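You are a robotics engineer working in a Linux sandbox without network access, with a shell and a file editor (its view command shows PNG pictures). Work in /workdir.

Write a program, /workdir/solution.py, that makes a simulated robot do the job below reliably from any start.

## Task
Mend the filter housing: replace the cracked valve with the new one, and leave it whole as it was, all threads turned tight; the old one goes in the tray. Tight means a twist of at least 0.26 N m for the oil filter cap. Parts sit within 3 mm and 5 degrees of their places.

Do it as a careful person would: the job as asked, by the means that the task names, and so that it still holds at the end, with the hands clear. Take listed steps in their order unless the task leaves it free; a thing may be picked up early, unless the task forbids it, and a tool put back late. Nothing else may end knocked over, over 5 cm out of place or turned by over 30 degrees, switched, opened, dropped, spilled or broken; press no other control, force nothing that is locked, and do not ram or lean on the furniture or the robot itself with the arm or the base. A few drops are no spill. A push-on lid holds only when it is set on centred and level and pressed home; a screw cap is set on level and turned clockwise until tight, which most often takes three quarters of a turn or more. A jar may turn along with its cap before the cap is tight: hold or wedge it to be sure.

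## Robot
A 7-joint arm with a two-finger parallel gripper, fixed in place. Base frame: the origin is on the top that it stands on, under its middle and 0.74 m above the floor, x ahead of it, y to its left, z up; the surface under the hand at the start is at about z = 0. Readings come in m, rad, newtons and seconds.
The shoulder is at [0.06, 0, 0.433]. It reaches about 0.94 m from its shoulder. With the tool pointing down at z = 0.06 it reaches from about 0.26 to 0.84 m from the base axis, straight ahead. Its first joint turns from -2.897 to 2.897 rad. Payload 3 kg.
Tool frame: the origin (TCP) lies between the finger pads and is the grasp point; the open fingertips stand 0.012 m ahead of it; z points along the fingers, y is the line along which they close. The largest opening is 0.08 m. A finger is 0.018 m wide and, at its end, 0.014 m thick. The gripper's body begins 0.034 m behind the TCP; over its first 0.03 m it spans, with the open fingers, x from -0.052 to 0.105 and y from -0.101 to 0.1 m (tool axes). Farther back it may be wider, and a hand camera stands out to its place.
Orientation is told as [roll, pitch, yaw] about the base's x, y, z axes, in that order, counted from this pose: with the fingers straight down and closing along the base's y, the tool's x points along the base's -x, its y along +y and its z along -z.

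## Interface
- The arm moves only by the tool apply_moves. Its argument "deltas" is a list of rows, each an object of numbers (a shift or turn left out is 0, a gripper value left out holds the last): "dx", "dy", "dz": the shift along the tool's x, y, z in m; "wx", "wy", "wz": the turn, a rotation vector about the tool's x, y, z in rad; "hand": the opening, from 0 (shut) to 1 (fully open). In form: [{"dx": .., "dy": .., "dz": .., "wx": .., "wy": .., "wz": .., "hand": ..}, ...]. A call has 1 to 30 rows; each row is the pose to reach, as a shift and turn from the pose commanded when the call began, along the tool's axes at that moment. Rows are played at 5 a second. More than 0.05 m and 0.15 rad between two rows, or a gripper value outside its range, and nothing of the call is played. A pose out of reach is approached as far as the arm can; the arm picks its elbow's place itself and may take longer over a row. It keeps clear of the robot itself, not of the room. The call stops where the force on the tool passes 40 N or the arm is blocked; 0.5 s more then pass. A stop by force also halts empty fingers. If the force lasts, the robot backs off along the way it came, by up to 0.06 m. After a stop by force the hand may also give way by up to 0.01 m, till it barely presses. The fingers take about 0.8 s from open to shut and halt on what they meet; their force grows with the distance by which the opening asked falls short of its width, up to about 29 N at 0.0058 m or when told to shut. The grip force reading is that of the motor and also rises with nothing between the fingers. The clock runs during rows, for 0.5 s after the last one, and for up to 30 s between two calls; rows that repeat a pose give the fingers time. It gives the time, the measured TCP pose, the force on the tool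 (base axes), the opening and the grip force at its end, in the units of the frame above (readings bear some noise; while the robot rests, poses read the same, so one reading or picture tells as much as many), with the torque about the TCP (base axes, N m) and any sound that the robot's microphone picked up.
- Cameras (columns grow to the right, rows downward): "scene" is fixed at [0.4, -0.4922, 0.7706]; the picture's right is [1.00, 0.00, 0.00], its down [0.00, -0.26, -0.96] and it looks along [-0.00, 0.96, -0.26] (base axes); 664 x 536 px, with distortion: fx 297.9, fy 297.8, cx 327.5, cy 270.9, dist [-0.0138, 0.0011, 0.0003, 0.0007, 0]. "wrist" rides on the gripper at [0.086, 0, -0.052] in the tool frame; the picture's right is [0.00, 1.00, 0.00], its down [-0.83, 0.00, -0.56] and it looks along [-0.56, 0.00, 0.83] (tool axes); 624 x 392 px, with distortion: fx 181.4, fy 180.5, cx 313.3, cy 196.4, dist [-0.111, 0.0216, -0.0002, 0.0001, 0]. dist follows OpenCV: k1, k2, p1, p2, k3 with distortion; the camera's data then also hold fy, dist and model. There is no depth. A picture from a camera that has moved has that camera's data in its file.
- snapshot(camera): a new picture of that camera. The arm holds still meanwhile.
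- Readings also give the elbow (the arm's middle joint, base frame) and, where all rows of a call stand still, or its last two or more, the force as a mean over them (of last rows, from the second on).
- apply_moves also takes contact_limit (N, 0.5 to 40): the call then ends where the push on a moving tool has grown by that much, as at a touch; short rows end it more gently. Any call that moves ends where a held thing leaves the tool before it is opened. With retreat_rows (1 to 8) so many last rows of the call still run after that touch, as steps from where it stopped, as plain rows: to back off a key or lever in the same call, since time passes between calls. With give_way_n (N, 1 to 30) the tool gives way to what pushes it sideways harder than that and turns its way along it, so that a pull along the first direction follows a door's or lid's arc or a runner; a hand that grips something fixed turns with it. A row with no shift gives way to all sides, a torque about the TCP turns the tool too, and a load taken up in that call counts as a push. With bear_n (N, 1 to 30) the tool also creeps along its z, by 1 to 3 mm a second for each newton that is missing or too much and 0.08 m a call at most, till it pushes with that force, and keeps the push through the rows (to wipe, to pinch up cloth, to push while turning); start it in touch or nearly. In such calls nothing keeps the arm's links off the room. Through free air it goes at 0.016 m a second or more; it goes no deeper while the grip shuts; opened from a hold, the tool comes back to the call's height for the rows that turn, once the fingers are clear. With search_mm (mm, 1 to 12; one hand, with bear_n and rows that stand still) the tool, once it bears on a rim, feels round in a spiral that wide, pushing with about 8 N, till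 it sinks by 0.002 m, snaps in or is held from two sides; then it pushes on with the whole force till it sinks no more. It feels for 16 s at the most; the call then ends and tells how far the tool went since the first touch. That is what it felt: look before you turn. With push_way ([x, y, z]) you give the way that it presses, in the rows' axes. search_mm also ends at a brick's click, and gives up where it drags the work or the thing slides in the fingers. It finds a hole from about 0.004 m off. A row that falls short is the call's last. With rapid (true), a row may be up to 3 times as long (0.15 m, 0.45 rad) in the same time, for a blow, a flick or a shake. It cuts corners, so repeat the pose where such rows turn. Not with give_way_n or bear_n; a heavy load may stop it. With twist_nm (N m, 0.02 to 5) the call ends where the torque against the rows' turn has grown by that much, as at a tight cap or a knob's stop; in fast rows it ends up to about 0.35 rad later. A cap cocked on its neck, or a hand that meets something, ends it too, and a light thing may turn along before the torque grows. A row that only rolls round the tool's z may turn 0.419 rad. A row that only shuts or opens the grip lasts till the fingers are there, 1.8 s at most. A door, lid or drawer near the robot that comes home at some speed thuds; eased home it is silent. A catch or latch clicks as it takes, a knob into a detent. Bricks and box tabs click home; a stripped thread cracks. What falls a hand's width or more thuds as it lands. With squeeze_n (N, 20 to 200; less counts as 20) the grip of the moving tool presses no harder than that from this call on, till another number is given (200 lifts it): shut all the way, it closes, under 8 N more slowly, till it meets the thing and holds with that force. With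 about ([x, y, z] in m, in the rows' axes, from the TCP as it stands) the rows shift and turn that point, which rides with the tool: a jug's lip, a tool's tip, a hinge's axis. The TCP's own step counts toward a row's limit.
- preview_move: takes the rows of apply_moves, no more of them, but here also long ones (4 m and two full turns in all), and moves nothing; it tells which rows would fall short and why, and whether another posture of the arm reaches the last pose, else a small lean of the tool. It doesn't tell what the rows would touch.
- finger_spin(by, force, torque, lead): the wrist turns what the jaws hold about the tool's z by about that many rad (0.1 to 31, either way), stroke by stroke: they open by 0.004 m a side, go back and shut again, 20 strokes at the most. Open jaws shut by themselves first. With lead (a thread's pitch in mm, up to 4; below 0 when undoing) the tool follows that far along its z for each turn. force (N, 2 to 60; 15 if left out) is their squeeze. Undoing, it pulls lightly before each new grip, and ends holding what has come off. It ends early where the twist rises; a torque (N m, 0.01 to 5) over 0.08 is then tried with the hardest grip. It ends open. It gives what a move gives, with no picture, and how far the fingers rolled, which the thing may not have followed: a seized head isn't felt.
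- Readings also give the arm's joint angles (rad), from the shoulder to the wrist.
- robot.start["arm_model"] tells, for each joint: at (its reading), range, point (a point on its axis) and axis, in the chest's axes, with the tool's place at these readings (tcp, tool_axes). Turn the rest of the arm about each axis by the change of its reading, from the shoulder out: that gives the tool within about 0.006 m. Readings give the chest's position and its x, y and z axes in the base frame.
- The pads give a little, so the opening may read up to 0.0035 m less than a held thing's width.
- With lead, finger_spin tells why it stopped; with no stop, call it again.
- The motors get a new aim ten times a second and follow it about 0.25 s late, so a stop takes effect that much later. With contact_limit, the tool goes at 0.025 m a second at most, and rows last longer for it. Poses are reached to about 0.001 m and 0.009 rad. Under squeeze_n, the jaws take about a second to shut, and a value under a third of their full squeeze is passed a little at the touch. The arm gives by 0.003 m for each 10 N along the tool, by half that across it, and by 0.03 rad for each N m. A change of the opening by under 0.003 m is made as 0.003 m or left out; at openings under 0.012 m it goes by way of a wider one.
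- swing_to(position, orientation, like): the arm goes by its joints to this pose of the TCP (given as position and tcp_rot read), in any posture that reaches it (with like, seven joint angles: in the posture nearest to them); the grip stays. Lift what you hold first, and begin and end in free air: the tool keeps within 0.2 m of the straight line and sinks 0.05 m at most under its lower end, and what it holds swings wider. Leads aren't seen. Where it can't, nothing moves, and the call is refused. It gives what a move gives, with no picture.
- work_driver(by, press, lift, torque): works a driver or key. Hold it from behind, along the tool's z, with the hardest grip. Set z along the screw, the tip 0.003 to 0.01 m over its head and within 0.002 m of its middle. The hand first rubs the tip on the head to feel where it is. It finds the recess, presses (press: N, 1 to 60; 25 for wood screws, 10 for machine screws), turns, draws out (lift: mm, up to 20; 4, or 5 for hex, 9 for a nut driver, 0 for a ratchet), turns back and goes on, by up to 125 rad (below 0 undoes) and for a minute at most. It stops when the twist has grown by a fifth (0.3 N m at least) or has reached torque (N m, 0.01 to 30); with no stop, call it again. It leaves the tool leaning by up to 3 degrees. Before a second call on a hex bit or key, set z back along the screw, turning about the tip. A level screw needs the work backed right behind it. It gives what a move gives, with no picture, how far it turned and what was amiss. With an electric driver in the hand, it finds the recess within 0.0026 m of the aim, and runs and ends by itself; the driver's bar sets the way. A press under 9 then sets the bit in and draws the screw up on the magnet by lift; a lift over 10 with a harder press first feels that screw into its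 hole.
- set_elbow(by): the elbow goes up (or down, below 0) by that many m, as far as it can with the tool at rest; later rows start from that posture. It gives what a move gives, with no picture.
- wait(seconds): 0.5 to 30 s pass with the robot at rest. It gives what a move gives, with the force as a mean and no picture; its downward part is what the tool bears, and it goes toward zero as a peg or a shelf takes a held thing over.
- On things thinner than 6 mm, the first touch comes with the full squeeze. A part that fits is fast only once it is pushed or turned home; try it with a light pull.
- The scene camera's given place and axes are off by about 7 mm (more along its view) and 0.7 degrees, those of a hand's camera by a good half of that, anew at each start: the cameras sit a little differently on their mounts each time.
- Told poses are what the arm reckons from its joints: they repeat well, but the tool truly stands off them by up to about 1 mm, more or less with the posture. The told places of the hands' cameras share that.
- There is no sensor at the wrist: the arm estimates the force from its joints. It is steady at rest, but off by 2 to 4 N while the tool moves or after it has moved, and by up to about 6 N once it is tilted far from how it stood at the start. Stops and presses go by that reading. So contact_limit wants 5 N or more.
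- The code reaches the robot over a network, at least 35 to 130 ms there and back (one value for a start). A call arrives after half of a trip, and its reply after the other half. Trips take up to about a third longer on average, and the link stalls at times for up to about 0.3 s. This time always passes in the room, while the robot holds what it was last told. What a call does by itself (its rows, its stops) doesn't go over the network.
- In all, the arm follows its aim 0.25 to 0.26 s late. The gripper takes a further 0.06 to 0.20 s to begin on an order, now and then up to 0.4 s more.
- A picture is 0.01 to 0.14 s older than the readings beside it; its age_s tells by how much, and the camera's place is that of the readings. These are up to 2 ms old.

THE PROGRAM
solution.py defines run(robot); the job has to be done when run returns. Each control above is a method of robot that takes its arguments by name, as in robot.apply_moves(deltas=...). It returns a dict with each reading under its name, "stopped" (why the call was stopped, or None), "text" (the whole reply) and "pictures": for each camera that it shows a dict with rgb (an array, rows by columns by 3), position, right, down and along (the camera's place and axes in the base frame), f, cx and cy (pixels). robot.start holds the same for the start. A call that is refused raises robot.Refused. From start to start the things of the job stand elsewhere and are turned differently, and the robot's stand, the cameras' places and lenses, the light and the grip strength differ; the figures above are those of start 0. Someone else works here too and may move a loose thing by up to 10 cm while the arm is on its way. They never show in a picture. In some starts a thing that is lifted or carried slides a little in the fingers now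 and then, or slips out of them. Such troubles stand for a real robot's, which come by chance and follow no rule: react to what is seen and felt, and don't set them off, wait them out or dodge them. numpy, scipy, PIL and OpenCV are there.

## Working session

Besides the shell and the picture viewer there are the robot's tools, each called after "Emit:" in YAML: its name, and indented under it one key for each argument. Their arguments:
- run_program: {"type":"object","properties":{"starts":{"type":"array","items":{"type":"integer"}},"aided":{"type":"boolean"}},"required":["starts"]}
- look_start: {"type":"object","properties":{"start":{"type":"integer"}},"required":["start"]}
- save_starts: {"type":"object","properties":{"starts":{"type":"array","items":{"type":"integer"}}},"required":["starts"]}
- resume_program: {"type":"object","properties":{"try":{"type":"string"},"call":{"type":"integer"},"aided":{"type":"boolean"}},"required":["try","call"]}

Start 0 reads:
time: 0.0
position: [0.3559, 0.3301, 0.3395]
tcp_rot: [0.002, 0.0, 0.0]
contact_force: [-0.1, 0.0, 0.0]
wrist_torque: [0.0, -0.01, 0.0]
finger_gap: 0.0802
grasp_force: 0.0
joint angles: [0.806, -0.18, 0.033, 2.532, 0.009, 0.787, 0.833]
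elbow: [0.075, 0.0199, 0.759]
chest position: [0.0, -0.0001, 0.4329]
chest axes: [[1.0, 0.0004, 0.0], [-0.0004, 1.0, 0.0], [0.0, 0.0, 1.0]]
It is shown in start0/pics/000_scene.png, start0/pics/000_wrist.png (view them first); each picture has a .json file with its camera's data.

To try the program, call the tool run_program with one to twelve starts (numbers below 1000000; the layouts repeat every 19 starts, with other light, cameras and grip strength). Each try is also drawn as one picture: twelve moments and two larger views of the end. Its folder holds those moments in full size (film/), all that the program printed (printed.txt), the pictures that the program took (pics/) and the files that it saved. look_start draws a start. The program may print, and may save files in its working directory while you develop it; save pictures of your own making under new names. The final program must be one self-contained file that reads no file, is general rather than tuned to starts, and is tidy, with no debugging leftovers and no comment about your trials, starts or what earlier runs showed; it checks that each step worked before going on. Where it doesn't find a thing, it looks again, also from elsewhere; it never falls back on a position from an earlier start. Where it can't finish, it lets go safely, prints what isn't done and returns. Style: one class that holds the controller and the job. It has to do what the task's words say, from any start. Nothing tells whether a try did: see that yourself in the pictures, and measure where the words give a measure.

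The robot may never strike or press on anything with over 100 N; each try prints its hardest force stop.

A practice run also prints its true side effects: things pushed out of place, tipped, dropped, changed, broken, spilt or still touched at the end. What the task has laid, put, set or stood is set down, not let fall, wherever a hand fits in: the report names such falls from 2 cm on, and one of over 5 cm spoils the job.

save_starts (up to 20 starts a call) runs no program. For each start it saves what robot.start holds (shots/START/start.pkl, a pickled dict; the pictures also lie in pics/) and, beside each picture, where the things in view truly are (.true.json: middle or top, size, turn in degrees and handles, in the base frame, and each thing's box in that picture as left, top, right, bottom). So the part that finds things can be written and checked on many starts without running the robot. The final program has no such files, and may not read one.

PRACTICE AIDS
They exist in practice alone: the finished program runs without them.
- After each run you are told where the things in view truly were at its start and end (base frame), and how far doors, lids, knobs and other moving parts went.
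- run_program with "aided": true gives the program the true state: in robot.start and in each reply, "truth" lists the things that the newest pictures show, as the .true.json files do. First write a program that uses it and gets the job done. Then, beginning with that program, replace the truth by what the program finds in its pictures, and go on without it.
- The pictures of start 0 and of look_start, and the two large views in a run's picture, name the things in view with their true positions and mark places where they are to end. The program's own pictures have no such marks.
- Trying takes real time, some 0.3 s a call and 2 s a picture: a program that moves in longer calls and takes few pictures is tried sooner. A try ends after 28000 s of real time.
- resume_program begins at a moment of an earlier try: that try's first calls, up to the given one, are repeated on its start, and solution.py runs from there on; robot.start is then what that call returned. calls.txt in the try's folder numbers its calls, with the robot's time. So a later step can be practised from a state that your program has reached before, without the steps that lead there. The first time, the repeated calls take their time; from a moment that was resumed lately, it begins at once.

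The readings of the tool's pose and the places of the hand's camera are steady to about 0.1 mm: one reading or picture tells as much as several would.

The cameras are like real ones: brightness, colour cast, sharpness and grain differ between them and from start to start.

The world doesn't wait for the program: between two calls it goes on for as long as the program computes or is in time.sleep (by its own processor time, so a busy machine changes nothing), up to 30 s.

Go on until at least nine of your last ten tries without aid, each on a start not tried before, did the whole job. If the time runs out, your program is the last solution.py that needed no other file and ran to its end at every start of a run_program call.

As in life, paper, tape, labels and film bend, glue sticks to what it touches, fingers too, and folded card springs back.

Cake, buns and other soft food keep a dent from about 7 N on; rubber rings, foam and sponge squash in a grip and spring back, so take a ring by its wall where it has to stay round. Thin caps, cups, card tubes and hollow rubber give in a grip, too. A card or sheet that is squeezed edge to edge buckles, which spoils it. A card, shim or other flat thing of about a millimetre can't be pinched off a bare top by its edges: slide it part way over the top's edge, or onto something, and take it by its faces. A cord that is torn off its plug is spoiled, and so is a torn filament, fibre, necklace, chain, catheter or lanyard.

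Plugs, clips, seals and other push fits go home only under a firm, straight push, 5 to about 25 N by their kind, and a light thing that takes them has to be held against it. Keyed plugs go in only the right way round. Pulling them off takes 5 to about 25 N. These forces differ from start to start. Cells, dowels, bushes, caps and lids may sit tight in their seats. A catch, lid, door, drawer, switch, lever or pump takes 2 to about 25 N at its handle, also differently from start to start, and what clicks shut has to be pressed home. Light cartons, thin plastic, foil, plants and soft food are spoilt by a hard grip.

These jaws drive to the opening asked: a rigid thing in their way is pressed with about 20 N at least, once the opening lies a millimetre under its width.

```bash
cd /workdir; ls -laR . | head -50; cat start0/pics/*.json; nproc; python3 -c "import cv2, scipy, numpy; print(cv2.__version__, scipy.__version__, numpy.__version__)"
```

```text
.:
total 16
drwxr-xr-x  4 agent agent 4096 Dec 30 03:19 .
drwxr-xr-x 22 root  root  4096 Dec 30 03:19 ..
drwxr-xr-x  2 agent agent 4096 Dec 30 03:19 pics
drwxr-xr-x  3 agent agent 4096 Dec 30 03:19 start0

./pics:
total 8
drwxr-xr-x 2 agent agent 4096 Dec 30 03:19 .
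drwxr-xr-x 4 agent agent 4096 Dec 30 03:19 ..

./start0:
total 12
drwxr-xr-x 3 agent agent 4096 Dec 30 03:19 .
drwxr-xr-x 4 agent agent 4096 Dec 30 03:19 ..
drwxr-xr-x 2 agent agent 4096 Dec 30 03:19 pics

./start0/pics:
total 832
drwxr-xr-x 2 agent agent   4096 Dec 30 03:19 .
drwxr-xr-x 3 agent agent   4096 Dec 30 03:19 ..
-rw-r--r-- 1 agent agent    270 Jan  1  1970 000_scene.json
-rw-r--r-- 1 agent agent 540245 Jan  1  1970 000_scene.png
-rw-r--r-- 1 agent agent    270 Jan  1  1970 000_wrist.json
-rw-r--r-- 1 agent agent 292088 Jan  1  1970 000_wrist.png
{"position": [0.4, -0.4922, 0.7706], "right": [1.0, 0.0025, 0.0], "down": [0.0007, -0.2624, -0.9649], "along": [-0.0024, 0.9649, -0.2624], "f": 297.9, "cx": 327.5, "cy": 270.9, "fy": 297.8, "dist": [-0.0138, 0.0011, 0.0003, 0.0007, 0], "model": "radial", "age_s": 0.095}{"position": [0.2696, 0.33, 0.3912], "right": [-0.0008, 1.0, 0.001], "down": [0.8265, 0.0002, 0.5629], "along": [0.5629, 0.0012, -0.8265], "f": 181.4, "cx": 313.3, "cy": 196.4, "fy": 180.5, "dist": [-0.111, 0.0216, -0.0002, 0.0001, 0], "model": "radial", "age_s": 0.114}2
4.12.0 1.16.1 2.3.5
```

View /workdir/start0/pics/000_scene.png

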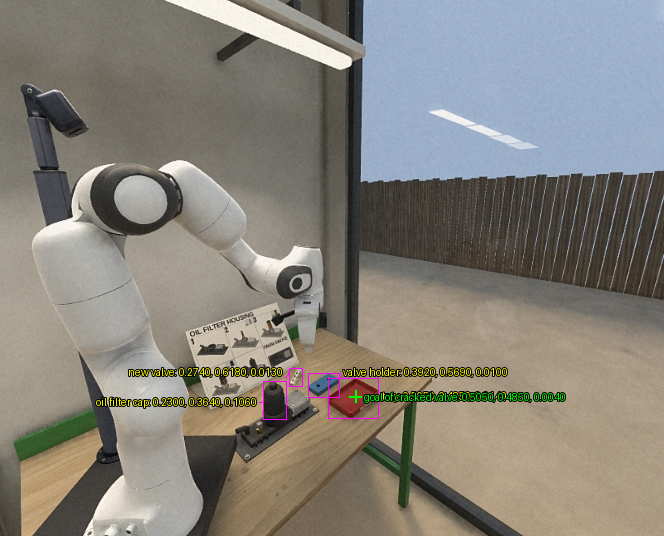

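View /workdir/start0/pics/000_wrist.png

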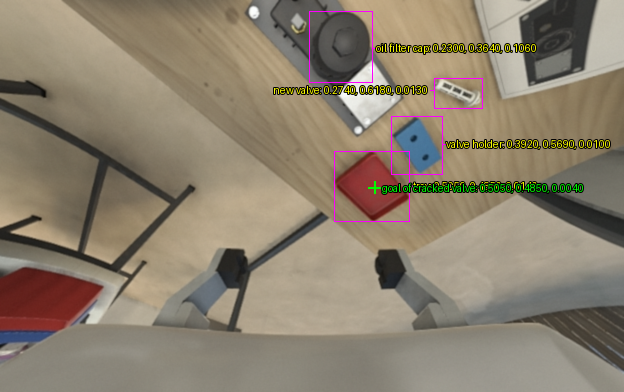

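Emit:
save_starts:
  starts: [0,1,2,3,4,5,6,7,8,9,10,11,12,13,14,15,16,17,18]

```text
shots/0: start.pkl, pics/000_scene.true.json, pics/000_wrist.true.json
shots/1: start.pkl, pics/000_scene.true.json, pics/000_wrist.true.json
shots/2: start.pkl, pics/000_scene.true.json, pics/000_wrist.true.json
shots/3: start.pkl, pics/000_scene.true.json, pics/000_wrist.true.json
shots/4: start.pkl, pics/000_scene.true.json, pics/000_wrist.true.json
shots/5: start.pkl, pics/000_scene.true.json, pics/000_wrist.true.json
shots/6: start.pkl, pics/000_scene.true.json, pics/000_wrist.true.json
shots/7: start.pkl, pics/000_scene.true.json, pics/000_wrist.true.json
shots/8: start.pkl, pics/000_scene.true.json, pics/000_wrist.true.json
shots/9: start.pkl, pics/000_scene.true.json, pics/000_wrist.true.json
shots/10: start.pkl, pics/000_scene.true.json, pics/000_wrist.true.json
shots/11: start.pkl, pics/000_scene.true.json, pics/000_wrist.true.json
shots/12: start.pkl, pics/000_scene.true.json, pics/000_wrist.true.json
shots/13: start.pkl, pics/000_scene.true.json, pics/000_wrist.true.json
shots/14: start.pkl, pics/000_scene.true.json, pics/000_wrist.true.json
shots/15: start.pkl, pics/000_scene.true.json, pics/000_wrist.true.json
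shots/16: start.pkl, pics/000_scene.true.json, pics/000_wrist.true.json
shots/17: start.pkl, pics/000_scene.true.json, pics/000_wrist.true.json
shots/18: start.pkl, pics/000_scene.true.json, pics/000_wrist.true.json
```

Emit:
look_start:
  start: 1

```text
time: 0.0
position: [0.4206, 0.0619, 0.3479]
tcp_rot: [0.0, 0.002, 0.002]
contact_force: [0.1, 0.0, -0.1]
wrist_torque: [0.01, 0.01, -0.01]
finger_gap: 0.08
grasp_force: 0.0
joint angles: [0.145, -0.442, 0.026, 2.756, 0.016, 0.829, 0.157]
elbow: [-0.0002, -0.0071, 0.754]
chest position: [0.0001, -0.0001, 0.4329]
chest axes: [[1.0, 0.0004, 0.0], [-0.0004, 1.0, 0.0], [0.0, 0.0, 1.0]]
pictures: runs/002_start1/pics/000_scene.png, runs/002_start1/pics/000_wrist.png
```

```bash
cd /workdir; ls shots/0 shots/0/pics; cat shots/0/pics/*.true.json; echo; python3 -c "
import pickle
d=pickle.load(open('shots/0/start.pkl','rb'))
for k,v in d.items():
    if k=='pictures':
        for c,p in v.items(): print(c,{a:(b.shape if a=='rgb' else b) for a,b in p.items()})
    else: print(k,v)
"
```

```text
shots/0:
pics
start.pkl

shots/0/pics:
000_scene.json
000_scene.png
000_scene.true.json
000_wrist.json
000_wrist.png
000_wrist.true.json
{"time_s": 0.0, "things": [{"name": "new valve", "centre": [0.274, 0.618, 0.013], "size": [0.032, 0.032, 0.1], "yaw": -174.0, "tilt": 94, "foot_top_z": [-0.009, 0.036], "box": [289, 368, 302, 386]}, {"name": "oil filter cap", "centre": [0.23, 0.364, 0.106], "size": [0.078, 0.078, 0.116], "yaw": 45.0, "tilt": 0, "foot_top_z": [0.048, 0.164], "box": [263, 381, 286, 419]}, {"name": "scrap tray", "top": [0.505, 0.485, 0.004], "size": [0.164, 0.114], "yaw": 45.0}, {"name": "tray", "centre": [0.505, 0.485, 0.014], "size": [0.17, 0.12, 0.028], "yaw": 45.0, "tilt": 0, "foot_top_z": [0.0, 0.028], "box": [328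, 378, 378, 418]}, {"name": "valve holder", "centre": [0.392, 0.569, 0.01], "size": [0.12, 0.06, 0.02], "yaw": 45.0, "tilt": 0, "foot_top_z": [0.0, 0.02], "box": [308, 373, 339, 397]}]}{"time_s": 0.0, "things": [{"name": "new valve", "centre": [0.274, 0.618, 0.013], "size": [0.032, 0.032, 0.1], "yaw": -174.0, "tilt": 94, "foot_top_z": [-0.009, 0.036], "box": [434, 78, 482, 108]}, {"name": "oil filter cap", "centre": [0.23, 0.364, 0.106], "size": [0.078, 0.078, 0.116], "yaw": 45.0, "tilt": 0, "foot_top_z": [0.048, 0.164], "box": [309, 11, 372, 82]}, {"name": "scrap tray", "top": [0.505, 0.485, 0.004], "size": [0.164, 0.114], "yaw": 45.0}, {"name": "tray", "centre": [0.505, 0.485, 0.014], "size": [0.17, 0.12, 0.028], "yaw": 45.0, "tilt": 0, "foot_top_z": [0.0, 0.028], "box": [334, 151, 409, 221]}, {"name": "valve holder", "centre": [0.392, 0.569, 0.01], "size": [0.12, 0.06, 0.02], "yaw": 45.0, "tilt": 0, "foot_top_z": [0.0, 0.02], "box": [391, 116, 442, 174]}]}
stopped None
text time: 0.0
position: [0.3559, 0.3301, 0.3395]
tcp_rot: [0.002, 0.0, 0.0]
contact_force: [-0.1, 0.0, 0.0]
wrist_torque: [0.0, -0.01, 0.0]
finger_gap: 0.0802
grasp_force: 0.0
joint angles: [0.806, -0.18, 0.033, 2.532, 0.009, 0.787, 0.833]
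elbow: [0.075, 0.0199, 0.759]
chest position: [0.0, -0.0001, 0.4329]
chest axes: [[1.0, 0.0004, 0.0], [-0.0004, 1.0, 0.0], [0.0, 0.0, 1.0]]
time 0.0
position [0.3559, 0.3301, 0.3395]
tcp_rot [0.002, 0.0, 0.0]
contact_force [-0.1, 0.0, 0.0]
wrist_torque [0.0, -0.01, 0.0]
finger_gap 0.0802
grasp_force 0.0
joint angles [0.806, -0.18, 0.033, 2.532, 0.009, 0.787, 0.833]
elbow [0.075, 0.0199, 0.759]
chest position [0.0, -0.0001, 0.4329]
chest axes [[1.0, 0.0004, 0.0], [-0.0004, 1.0, 0.0], [0.0, 0.0, 1.0]]
scene {'position': array([ 0.4   , -0.4922,  0.7706]), 'right': array([1.    , 0.0025, 0.    ]), 'down': array([ 7.000e-04, -2.624e-01, -9.649e-01]), 'along': array([-0.0024,  0.9649, -0.2624]), 'f': 297.9, 'cx': 327.5, 'cy': 270.9, 'fy': 297.8, 'dist': array([-0.0138,  0.0011,  0.0003,  0.0007,  0.    ]), 'model': 'radial', 'age_s': 0.095, 'rgb': (536, 664, 3)}
wrist {'position': array([0.2696, 0.33  , 0.3912]), 'right': array([-8.e-04,  1.e+00,  1.e-03]), 'down': array([8.265e-01, 2.000e-04, 5.629e-01]), 'along': array([ 0.5629,  0.0012, -0.8265]), 'f': 181.4, 'cx': 313.3, 'cy': 196.4, 'fy': 180.5, 'dist': array([-1.11e-01,  2.16e-02, -2.00e-04,  1.00e-04,  0.00e+00]), 'model': 'radial', 'age_s': 0.114, 'rgb': (392, 624, 3)}
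arm_model {'at': [0.80704, -0.17994, 0.03281, 2.53335, 0.00908, 0.78697, 0.83252], 'range': [[-2.86234, 2.86234], [-1.72788, 1.72788], [-2.86234, 2.86234], [0.10472, 3.03687], [-2.86234, 2.86234], [-0.57596, 3.12414], [-3.64774, 2.07694]], 'point': [[0.06, 0.0, 0.0], [0.06, 0.0, 0.0], [0.0209, -0.0408, 0.3109], [0.075, 0.0196, 0.3257], [0.2967, 0.2647, 0.1134], [0.2967, 0.2647, 0.1134], [0.356, 0.3299, 0.0065]], 'axis': [[0.0, 0.0, 1.0], [-0.7222, 0.6917, 0.0], [-0.1238, -0.1293, 0.9839], [-0.7441, 0.6681, -0.0059], [0.4768, 0.5249, -0.7051], [-0.7398, 0.6728, 0.0005], [0.0004, 0.0013, -1.0]], 'slides': [False, False, False, False, False, False, False], 'tcp': [0.356, 0.33, -0.0935], 'tool_axes': [[-1.0, -0.0003, -0.0004], [-0.0003, 1.0, 0.0013], [0.0004, 0.0013, -1.0]]}
```

View /workdir/runs/002_start1/pics/000_scene.png

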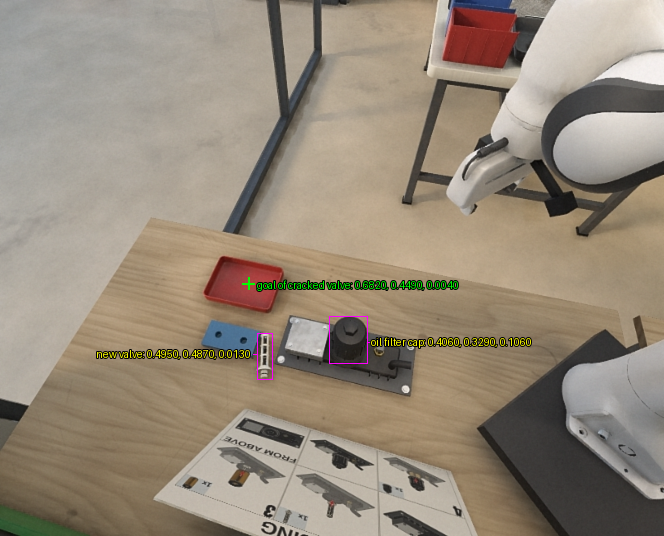

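View /workdir/runs/002_start1/pics/000_wrist.png

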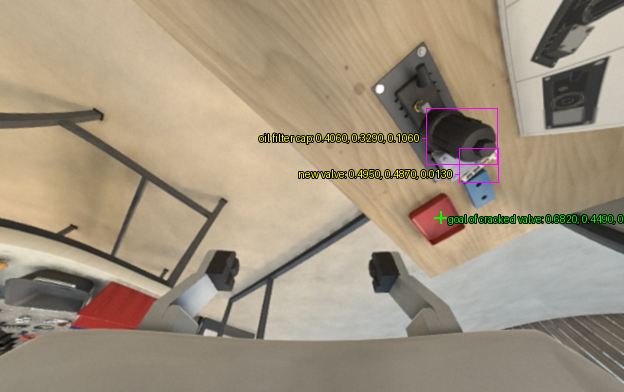

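```bash
cd /workdir; mkdir -p tmp; cat > tmp/mont.py <<'E'
import cv2, numpy as np, json, pickle
for cam in ['scene','wrist']:
    ims=[cv2.imread(f'shots/{i}/pics/000_{cam}.png') for i in range(19)]
    print([im.shape for im in ims])
    W,H=(500,400) if cam=='scene' else (500,314)
    ims=[cv2.putText(cv2.resize(im,(W,H),interpolation=cv2.INTER_AREA),str(i),(5,25),0,0.9,(0,255,0),2) for i,im in enumerate(ims)]+[np.zeros((H,W,3),np.uint8)]
    cv2.imwrite(f'tmp/m_{cam}.png',np.vstack([np.hstack(ims[r*4:r*4+4]) for r in range(5)]))
for i in range(19):
    d=pickle.load(open(f'shots/{i}/start.pkl','rb'))
    T={}
    for cam in ['scene','wrist']:
        for t in json.load(open(f'shots/{i}/pics/000_{cam}.true.json'))['things']: T[t['name']]=t
    print(i,d['position'],d['tcp_rot'],'scene',d['pictures']['scene']['position'],d['pictures']['scene']['f'],d['pictures']['wrist']['f'])
    for n,t in T.items():
        if n!='scrap tray': print('    ',n,t.get('centre'),t['size'],t['yaw'],t.get('tilt'),t.get('foot_top_z'))
E
python3 tmp/mont.py
```

```text
[(536, 664, 3), (536, 664, 3), (536, 664, 3), (536, 664, 3), (536, 664, 3), (536, 664, 3), (536, 664, 3), (536, 664, 3), (536, 664, 3), (536, 664, 3), (536, 664, 3), (536, 664, 3), (536, 664, 3), (536, 664, 3), (536, 664, 3), (536, 664, 3), (536, 664, 3), (536, 664, 3), (536, 664, 3)]
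[(392, 624, 3), (392, 624, 3), (392, 624, 3), (392, 624, 3), (392, 624, 3), (392, 624, 3), (392, 624, 3), (392, 624, 3), (392, 624, 3), (392, 624, 3), (392, 624, 3), (392, 624, 3), (392, 624, 3), (392, 624, 3), (392, 624, 3), (392, 624, 3), (392, 624, 3), (392, 624, 3), (392, 624, 3)]
0 [0.3559, 0.3301, 0.3395] [0.002, 0.0, 0.0] scene [ 0.4    -0.4922  0.7706] 297.9 181.4
     new valve [0.274, 0.618, 0.013] [0.032, 0.032, 0.1] -174.0 94 [-0.009, 0.036]
     oil filter cap [0.23, 0.364, 0.106] [0.078, 0.078, 0.116] 45.0 0 [0.048, 0.164]
     tray [0.505, 0.485, 0.014] [0.17, 0.12, 0.028] 45.0 0 [0.0, 0.028]
     valve holder [0.392, 0.569, 0.01] [0.12, 0.06, 0.02] 45.0 0 [0.0, 0.02]
1 [0.4206, 0.0619, 0.3479] [0.0, 0.002, 0.002] scene [0.2235 0.4979 0.7656] 342.7 181.4
     new valve [0.495, 0.487, 0.013] [0.032, 0.032, 0.1] 84.0 94 [-0.009, 0.036]
     oil filter cap [0.406, 0.329, 0.106] [0.078, 0.078, 0.116] 45.0 0 [0.048, 0.164]
2 [0.2253, 0.3546, 0.2988] [0.0, 0.0, 0.0] scene [0.2216 0.6463 0.6055] 265.9 181.4
     new valve [0.303, 0.553, 0.013] [0.032, 0.032, 0.1] 11.0 94 [-0.009, 0.036]
     oil filter cap [0.3, 0.364, 0.106] [0.078, 0.078, 0.116] 45.0 0 [0.048, 0.164]
     leaflet [0.131, 0.602, 0.133] [0.42, 0.193, 0.265] 44.0 0 [0.0, 0.265]
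     valve holder [0.463, 0.569, 0.01] [0.12, 0.06, 0.02] 45.0 0 [0.0, 0.02]
3 [0.5316, -0.047, 0.3462] [0.0, 0.0, 0.0] scene [ 0.2213 -0.4951  0.7663] 289.1 181.4
     new valve [0.609, -0.28, 0.016] [0.032, 0.032, 0.1] -170.0 90 [0.0, 0.032]
     oil filter cap [0.47, -0.265, 0.106] [0.078, 0.078, 0.116] -45.0 0 [0.048, 0.164]
     leaflet [0.701, -0.086, 0.133] [0.42, 0.193, 0.265] -47.0 0 [0.0, 0.265]
4 [0.3048, 0.4097, 0.3279] [-0.002, 0.0, 0.002] scene [ 0.3967 -0.6427  0.7712] 337.9 181.4
     new valve [0.459, 0.701, 0.013] [0.032, 0.032, 0.1] -52.0 94 [-0.009, 0.036]
     oil filter cap [0.336, 0.4, 0.106] [0.078, 0.078, 0.116] 45.0 0 [0.048, 0.164]
     leaflet [0.09, 0.553, 0.133] [0.42, 0.193, 0.265] 58.0 0 [0.0, 0.265]
     valve holder [0.499, 0.605, 0.01] [0.12, 0.06, 0.02] 45.0 0 [0.0, 0.02]
5 [0.5255, 0.1488, 0.3177] [0.0, 0.0, 0.002] scene [ 0.2226 -0.4936  0.7683] 348.8 181.4
     new valve [0.492, 0.362, 0.013] [0.032, 0.032, 0.1] 14.0 94 [-0.009, 0.036]
     oil filter cap [0.336, 0.4, 0.106] [0.078, 0.078, 0.116] 45.0 0 [0.048, 0.164]
6 [0.2218, 0.3673, 0.2978] [0.0, 0.0, 0.0] scene [0.3999 0.6451 0.6062] 310.2 181.4
     new valve [0.392, 0.422, 0.016] [0.032, 0.032, 0.1] -99.0 90 [0.0, 0.032]
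     oil filter cap [0.265, 0.329, 0.106] [0.078, 0.078, 0.116] 45.0 0 [0.048, 0.164]
     leaflet [0.144, 0.517, 0.133] [0.42, 0.193, 0.265] 43.0 0 [0.0, 0.265]
     valve holder [0.428, 0.534, 0.01] [0.12, 0.06, 0.02] 45.0 0 [0.0, 0.02]
     tray [0.541, 0.449, 0.014] [0.17, 0.12, 0.028] 45.0 0 [0.0, 0.028]
7 [0.2312, 0.4263, 0.2794] [0.0, 0.002, 0.002] scene [0.0541 0.649  0.6057] 347.9 181.4
     new valve [0.367, 0.552, 0.013] [0.032, 0.032, 0.1] 38.0 94 [-0.009, 0.036]
     oil filter cap [0.23, 0.435, 0.106] [0.078, 0.078, 0.116] 45.0 0 [0.048, 0.164]
     leaflet [0.108, 0.685, 0.133] [0.42, 0.193, 0.265] 44.0 0 [0.0, 0.265]
     valve holder [0.392, 0.64, 0.01] [0.12, 0.06, 0.02] 45.0 0 [0.0, 0.02]
     tray [0.506, 0.555, 0.014] [0.17, 0.12, 0.028] 45.0 0 [0.0, 0.028]
8 [0.0882, 0.5514, 0.3424] [0.002, 0.0, 0.0] scene [ 0.396  -0.4929  0.6117] 290.3 181.4
     new valve [0.466, 0.465, 0.013] [0.032, 0.032, 0.1] -109.0 95 [-0.007, 0.034]
     oil filter cap [0.301, 0.435, 0.106] [0.078, 0.078, 0.116] 45.0 0 [0.048, 0.164]
     leaflet [0.19, 0.575, 0.133] [0.42, 0.193, 0.265] 44.0 0 [0.0, 0.265]
9 [0.2843, 0.4135, 0.3141] [0.002, -0.002, 0.002] scene [ 0.3953 -0.6448  0.7685] 268.6 181.4
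     new valve [0.374, 0.616, 0.013] [0.032, 0.032, 0.1] 42.0 94 [-0.013, 0.039]
     oil filter cap [0.265, 0.47, 0.106] [0.078, 0.078, 0.116] 45.0 0 [0.048, 0.164]
     leaflet [0.184, 0.715, 0.133] [0.42, 0.193, 0.265] 47.0 0 [0.0, 0.265]
     valve holder [0.428, 0.675, 0.01] [0.12, 0.06, 0.02] 45.0 0 [0.0, 0.02]
     tray [0.541, 0.59, 0.014] [0.17, 0.12, 0.028] 45.0 0 [0.0, 0.028]
10 [-0.0278, 0.4094, 0.3284] [0.0, 0.0, 0.002] scene [ 0.4002 -0.4921  0.7706] 350.2 181.4
     new valve [0.333, 0.732, 0.013] [0.032, 0.032, 0.1] 96.0 94 [-0.009, 0.036]
     oil filter cap [0.265, 0.47, 0.106] [0.078, 0.078, 0.116] 45.0 0 [0.048, 0.164]
     leaflet [0.009, 0.598, 0.133] [0.42, 0.193, 0.265] 40.0 0 [0.0, 0.265]
11 [-0.0587, 0.4964, 0.3596] [0.002, 0.0, 0.004] scene [ 0.3995 -0.492   0.7708] 270.1 181.4
     new valve [0.299, 0.706, 0.013] [0.032, 0.032, 0.1] 82.0 94 [-0.009, 0.036]
     oil filter cap [0.265, 0.47, 0.106] [0.078, 0.078, 0.116] 45.0 0 [0.048, 0.164]
     leaflet [0.085, 0.738, 0.133] [0.42, 0.193, 0.265] 43.0 0 [0.0, 0.265]
12 [-0.2027, -0.3408, 0.3518] [0.0, 0.0, -0.002] scene [ 0.3984 -0.6462  0.7657] 301.0 181.4
     new valve [0.069, -0.674, 0.013] [0.032, 0.032, 0.1] -141.0 95 [-0.01, 0.037]
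     oil filter cap [0.145, -0.52, 0.106] [0.078, 0.078, 0.116] -90.0 0 [0.048, 0.164]
13 [0.335, -0.3509, 0.2841] [0.0, 0.0, 0.0] scene [ 0.4024 -0.6466  0.6056] 273.1 181.4
     new valve [0.681, -0.409, 0.013] [0.032, 0.032, 0.1] 15.0 94 [-0.009, 0.036]
     oil filter cap [0.4, -0.265, 0.106] [0.078, 0.078, 0.116] -45.0 0 [0.048, 0.164]
     leaflet [0.541, -0.101, 0.133] [0.42, 0.193, 0.265] -42.0 0 [0.0, 0.265]
     tray [0.52, -0.541, 0.014] [0.17, 0.12, 0.028] -45.0 0 [0.0, 0.028]
     valve holder [0.605, -0.428, 0.01] [0.12, 0.06, 0.02] -45.0 0 [0.0, 0.02]
14 [0.346, 0.2346, 0.3577] [0.0, 0.0, 0.002] scene [0.052  0.6448 0.6068] 251.3 181.4
     new valve [0.239, 0.609, 0.013] [0.032, 0.032, 0.1] 112.0 94 [-0.009, 0.036]
     oil filter cap [0.265, 0.47, 0.106] [0.078, 0.078, 0.116] 45.0 0 [0.048, 0.164]
15 [-0.0928, 0.5226, 0.3067] [0.0, 0.0, 0.002] scene [ 0.3999 -0.492   0.7714] 300.4 181.4
     new valve [0.342, 0.682, 0.013] [0.032, 0.032, 0.1] -51.0 94 [-0.009, 0.036]
     oil filter cap [0.265, 0.4, 0.106] [0.078, 0.078, 0.116] 45.0 0 [0.048, 0.164]
     leaflet [0.055, 0.536, 0.133] [0.42, 0.193, 0.265] 27.0 0 [0.0, 0.265]
16 [0.3878, 0.3059, 0.3607] [0.002, -0.002, 0.0] scene [ 0.2186 -0.492   0.6121] 308.6 181.4
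     new valve [0.443, 0.472, 0.016] [0.032, 0.032, 0.1] -164.0 90 [0.0, 0.032]
     oil filter cap [0.3, 0.435, 0.106] [0.078, 0.078, 0.116] 45.0 0 [0.048, 0.164]
17 [0.3314, 0.3543, 0.2777] [0.0, 0.0, 0.002] scene [0.2213 0.6459 0.6057] 322.0 181.4
     new valve [0.324, 0.616, 0.013] [0.032, 0.032, 0.1] -67.0 94 [-0.009, 0.036]
     oil filter cap [0.3, 0.435, 0.106] [0.078, 0.078, 0.116] 45.0 0 [0.048, 0.164]
     leaflet [0.147, 0.636, 0.133] [0.42, 0.193, 0.265] 43.0 0 [0.0, 0.265]
     valve holder [0.463, 0.64, 0.01] [0.12, 0.06, 0.02] 45.0 0 [0.0, 0.02]
     tray [0.576, 0.555, 0.014] [0.17, 0.12, 0.028] 45.0 0 [0.0, 0.028]
18 [0.0527, 0.5133, 0.31] [0.002, 0.0, 0.0] scene [ 0.4018 -0.4945  0.7669] 315.6 181.4
     new valve [0.374, 0.676, 0.013] [0.032, 0.032, 0.1] 131.0 94 [-0.009, 0.036]
     oil filter cap [0.336, 0.4, 0.106] [0.078, 0.078, 0.116] 45.0 0 [0.048, 0.164]
     leaflet [0.075, 0.559, 0.133] [0.42, 0.193, 0.265] 47.0 0 [0.0, 0.265]
```

View /workdir/tmp/m_scene.png

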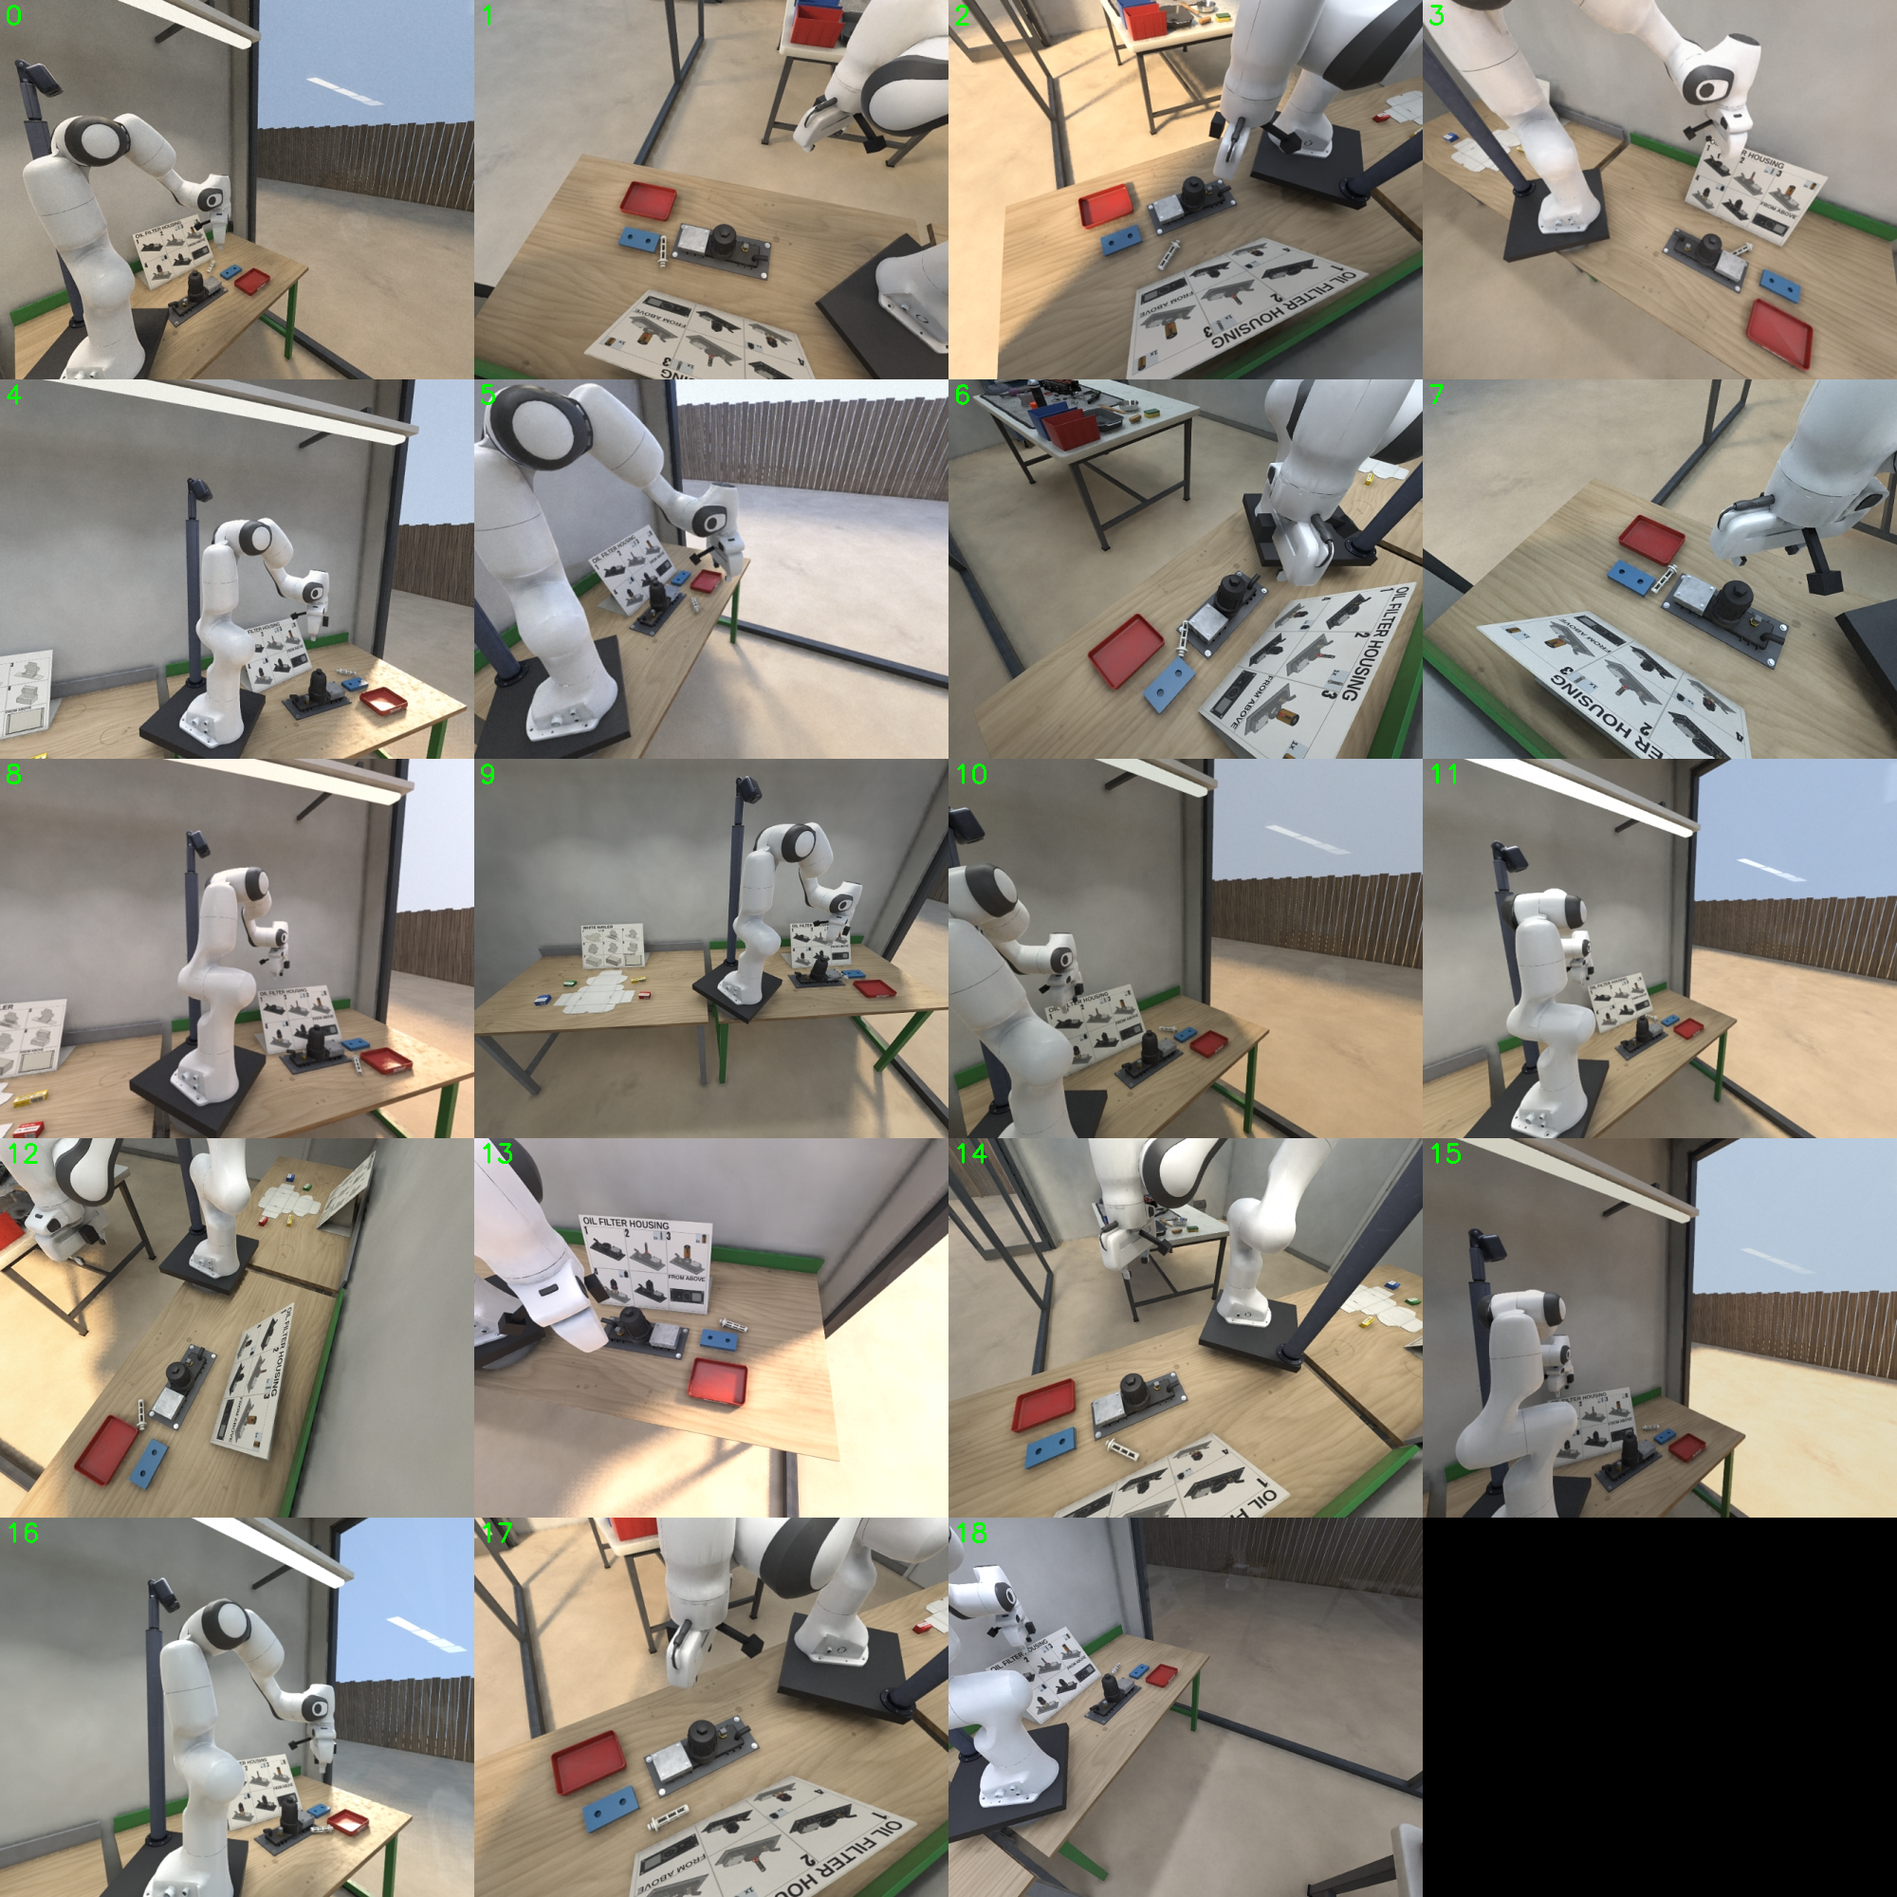

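View /workdir/tmp/m_wrist.png

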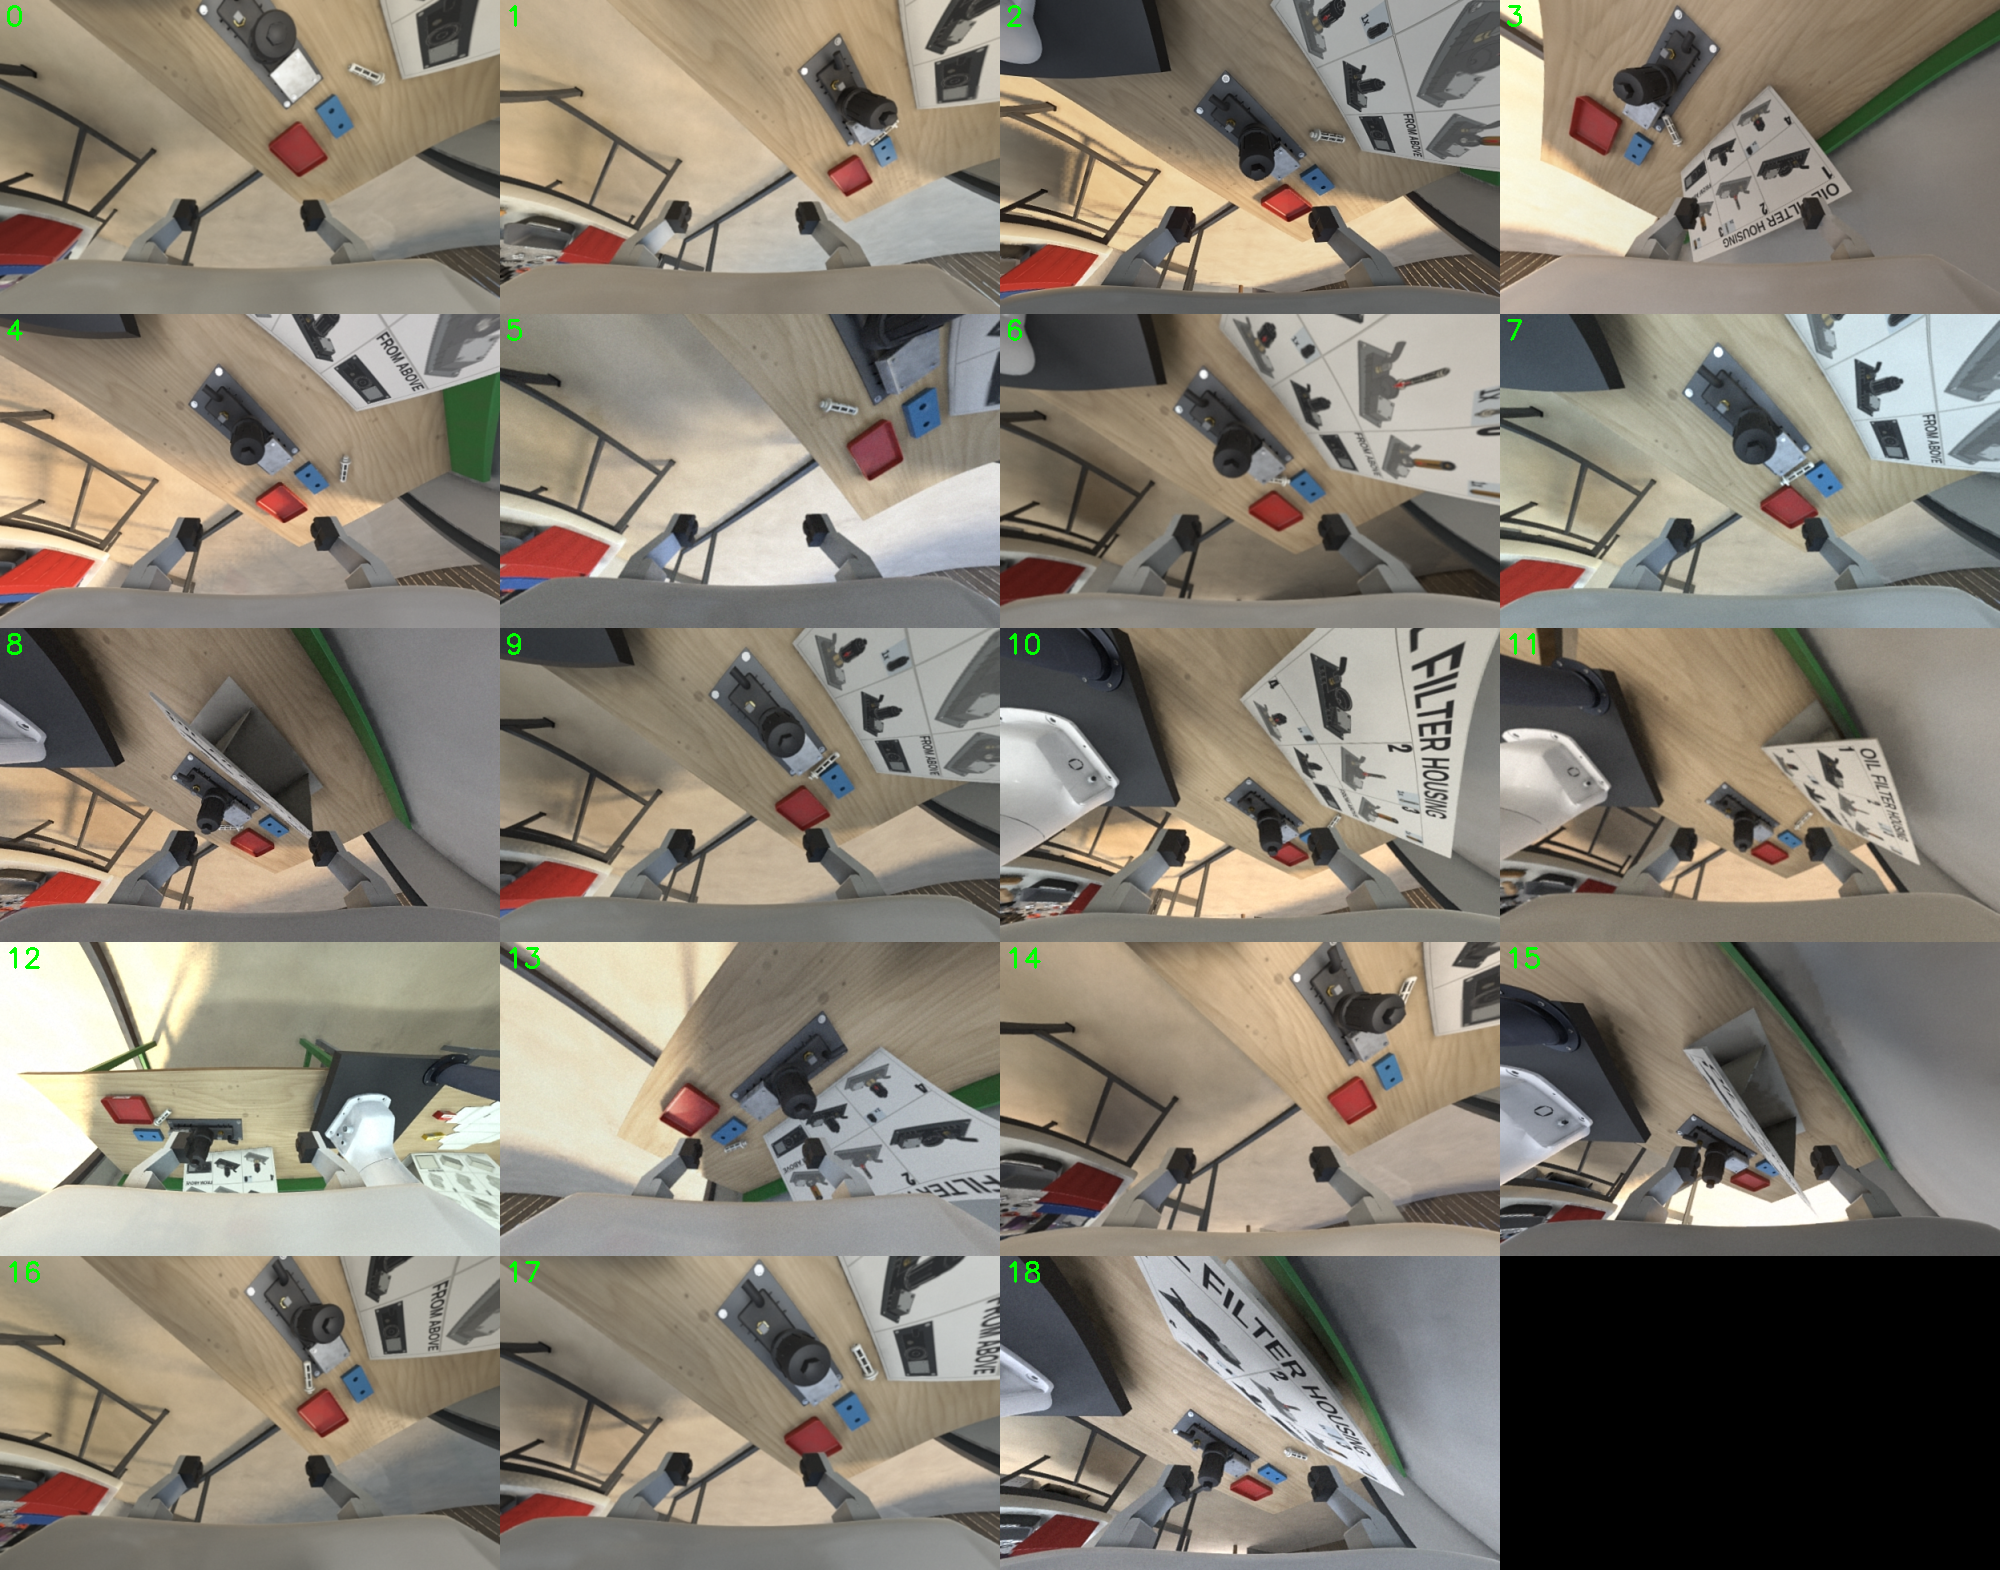

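```bash
cd /workdir; cat > tmp/base.py <<'E'
import numpy as np, cv2, pickle
from scipy.spatial.transform import Rotation as Rot
R0=np.diag([-1.,1.,-1.])
def rot_of(rpy): return Rot.from_euler('xyz',rpy).as_matrix()@R0
def rpy_of(R): return Rot.from_matrix(R@R0).as_euler('xyz')
def Rz(a): return Rot.from_euler('z',a).as_matrix()
def Ry(a): return Rot.from_euler('y',a).as_matrix()
def Rx(a): return Rot.from_euler('x',a).as_matrix()
class B:
    def __init__(s,robot):
        s.r=robot; s.last=robot.start
        s.p=np.array(robot.start['position']); s.R=rot_of(robot.start['tcp_rot']); s.n=0
    def note(s,o,tag=''):
        s.last=o
        print(tag,'t',o.get('time'),'p',o.get('position'),'rot',o.get('tcp_rot'),'F',o.get('contact_force'),'T',o.get('wrist_torque'),'gap',o.get('finger_gap'),o.get('grasp_force'),'q',o.get('joint angles'),'STOP' if o['stopped'] else '',o['stopped'] or '')
        extra=[l for l in o['text'].split('\n') if l.split(':')[0] not in ('time','position','tcp_rot','contact_force','wrist_torque','finger_gap','grasp_force','joint angles','elbow','chest position','chest axes','pictures')]
        if extra: print('    >>',extra)
        return o
    def sync(s):
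        s.p=np.array(s.last['position']); s.R=rot_of(s.last['tcp_rot'])
    def go(s,p=None,R=None,hand=None,step=0.04,ang=0.13,hold=0,tag='go',**kw):
        p=s.p if p is None else np.array(p,float); R=s.R if R is None else R
        while True:
            d=s.R.T@(p-s.p); w=Rot.from_matrix(s.R.T@R).as_rotvec()
            n=max(1,int(np.ceil(max(np.linalg.norm(d)/step,np.linalg.norm(w)/ang))))
            m=min(n,30-hold); rows=[]
            for i in list(range(1,m+1))+[m]*hold:
                r=dict(zip(['dx','dy','dz','wx','wy','wz'],map(float,np.r_[d,w]*i/n)))
                if hand is not None: r['hand']=hand
                rows.append(r)
            o=s.note(s.r.apply_moves(deltas=rows,**kw),tag)
            if o['stopped']: s.sync(); return o
            s.p=s.p+s.R@d*m/n; s.R=s.R@Rot.from_rotvec(w*m/n).as_matrix()
            if m==n: return o
    def snap(s,cam='wrist'):
        o=s.r.snapshot(camera=cam); return o['pictures'][cam]
    def aim(s,campos,target,up):
        a=np.array(target,float)-campos; a/=np.linalg.norm(a)
        r=np.cross(a,up); r/=np.linalg.norm(r); d=np.cross(a,r)
        Ct=np.array([[0,1,0],[-0.8265,0,-0.5629],[-0.5629,0,0.8265]]).T
        R=Rot.from_matrix(np.c_[r,d,a]@Ct.T).as_matrix()
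        return campos-R@np.array([0.086,0,-0.052]),R
E
cat > tmp/e1.py <<'E'
def run(robot):
    b=B(robot)
    print(robot.start.keys()); print(robot.start.get('truth'))
    c=np.array([0.3,0.364,0]); W=Rz(np.radians(45))
    P=lambda u,v,z: c+W@np.array([u,v,z])
    b.go(P(0,0,0.33),W@R0)
    b.snap()
    for u in (-0.07,0.05,0.17):
        b.go(P(u,0.15,0.27),Rz(np.radians(135))@Ry(-0.2)@R0); b.snap()
    b.go(P(0,0,0.33),W@R0)
    b.go(P(0,0,0.19),W@R0); b.snap()
    b.go(P(0.05,0,0.19),W@R0); b.snap()
    b.go(P(0.26,0.03,0.19),W@R0); b.snap()
    b.go(P(0.29,0.03,0.08),W@R0); b.snap()
    b.go(P(0.26,0.03,0.19),W@R0)
    b.go([0.32,0.57,0.19],W@R0);b.snap()
    o=b.snap('scene')
E
cat tmp/base.py tmp/e1.py > solution.py
```

```text
(no output)
```

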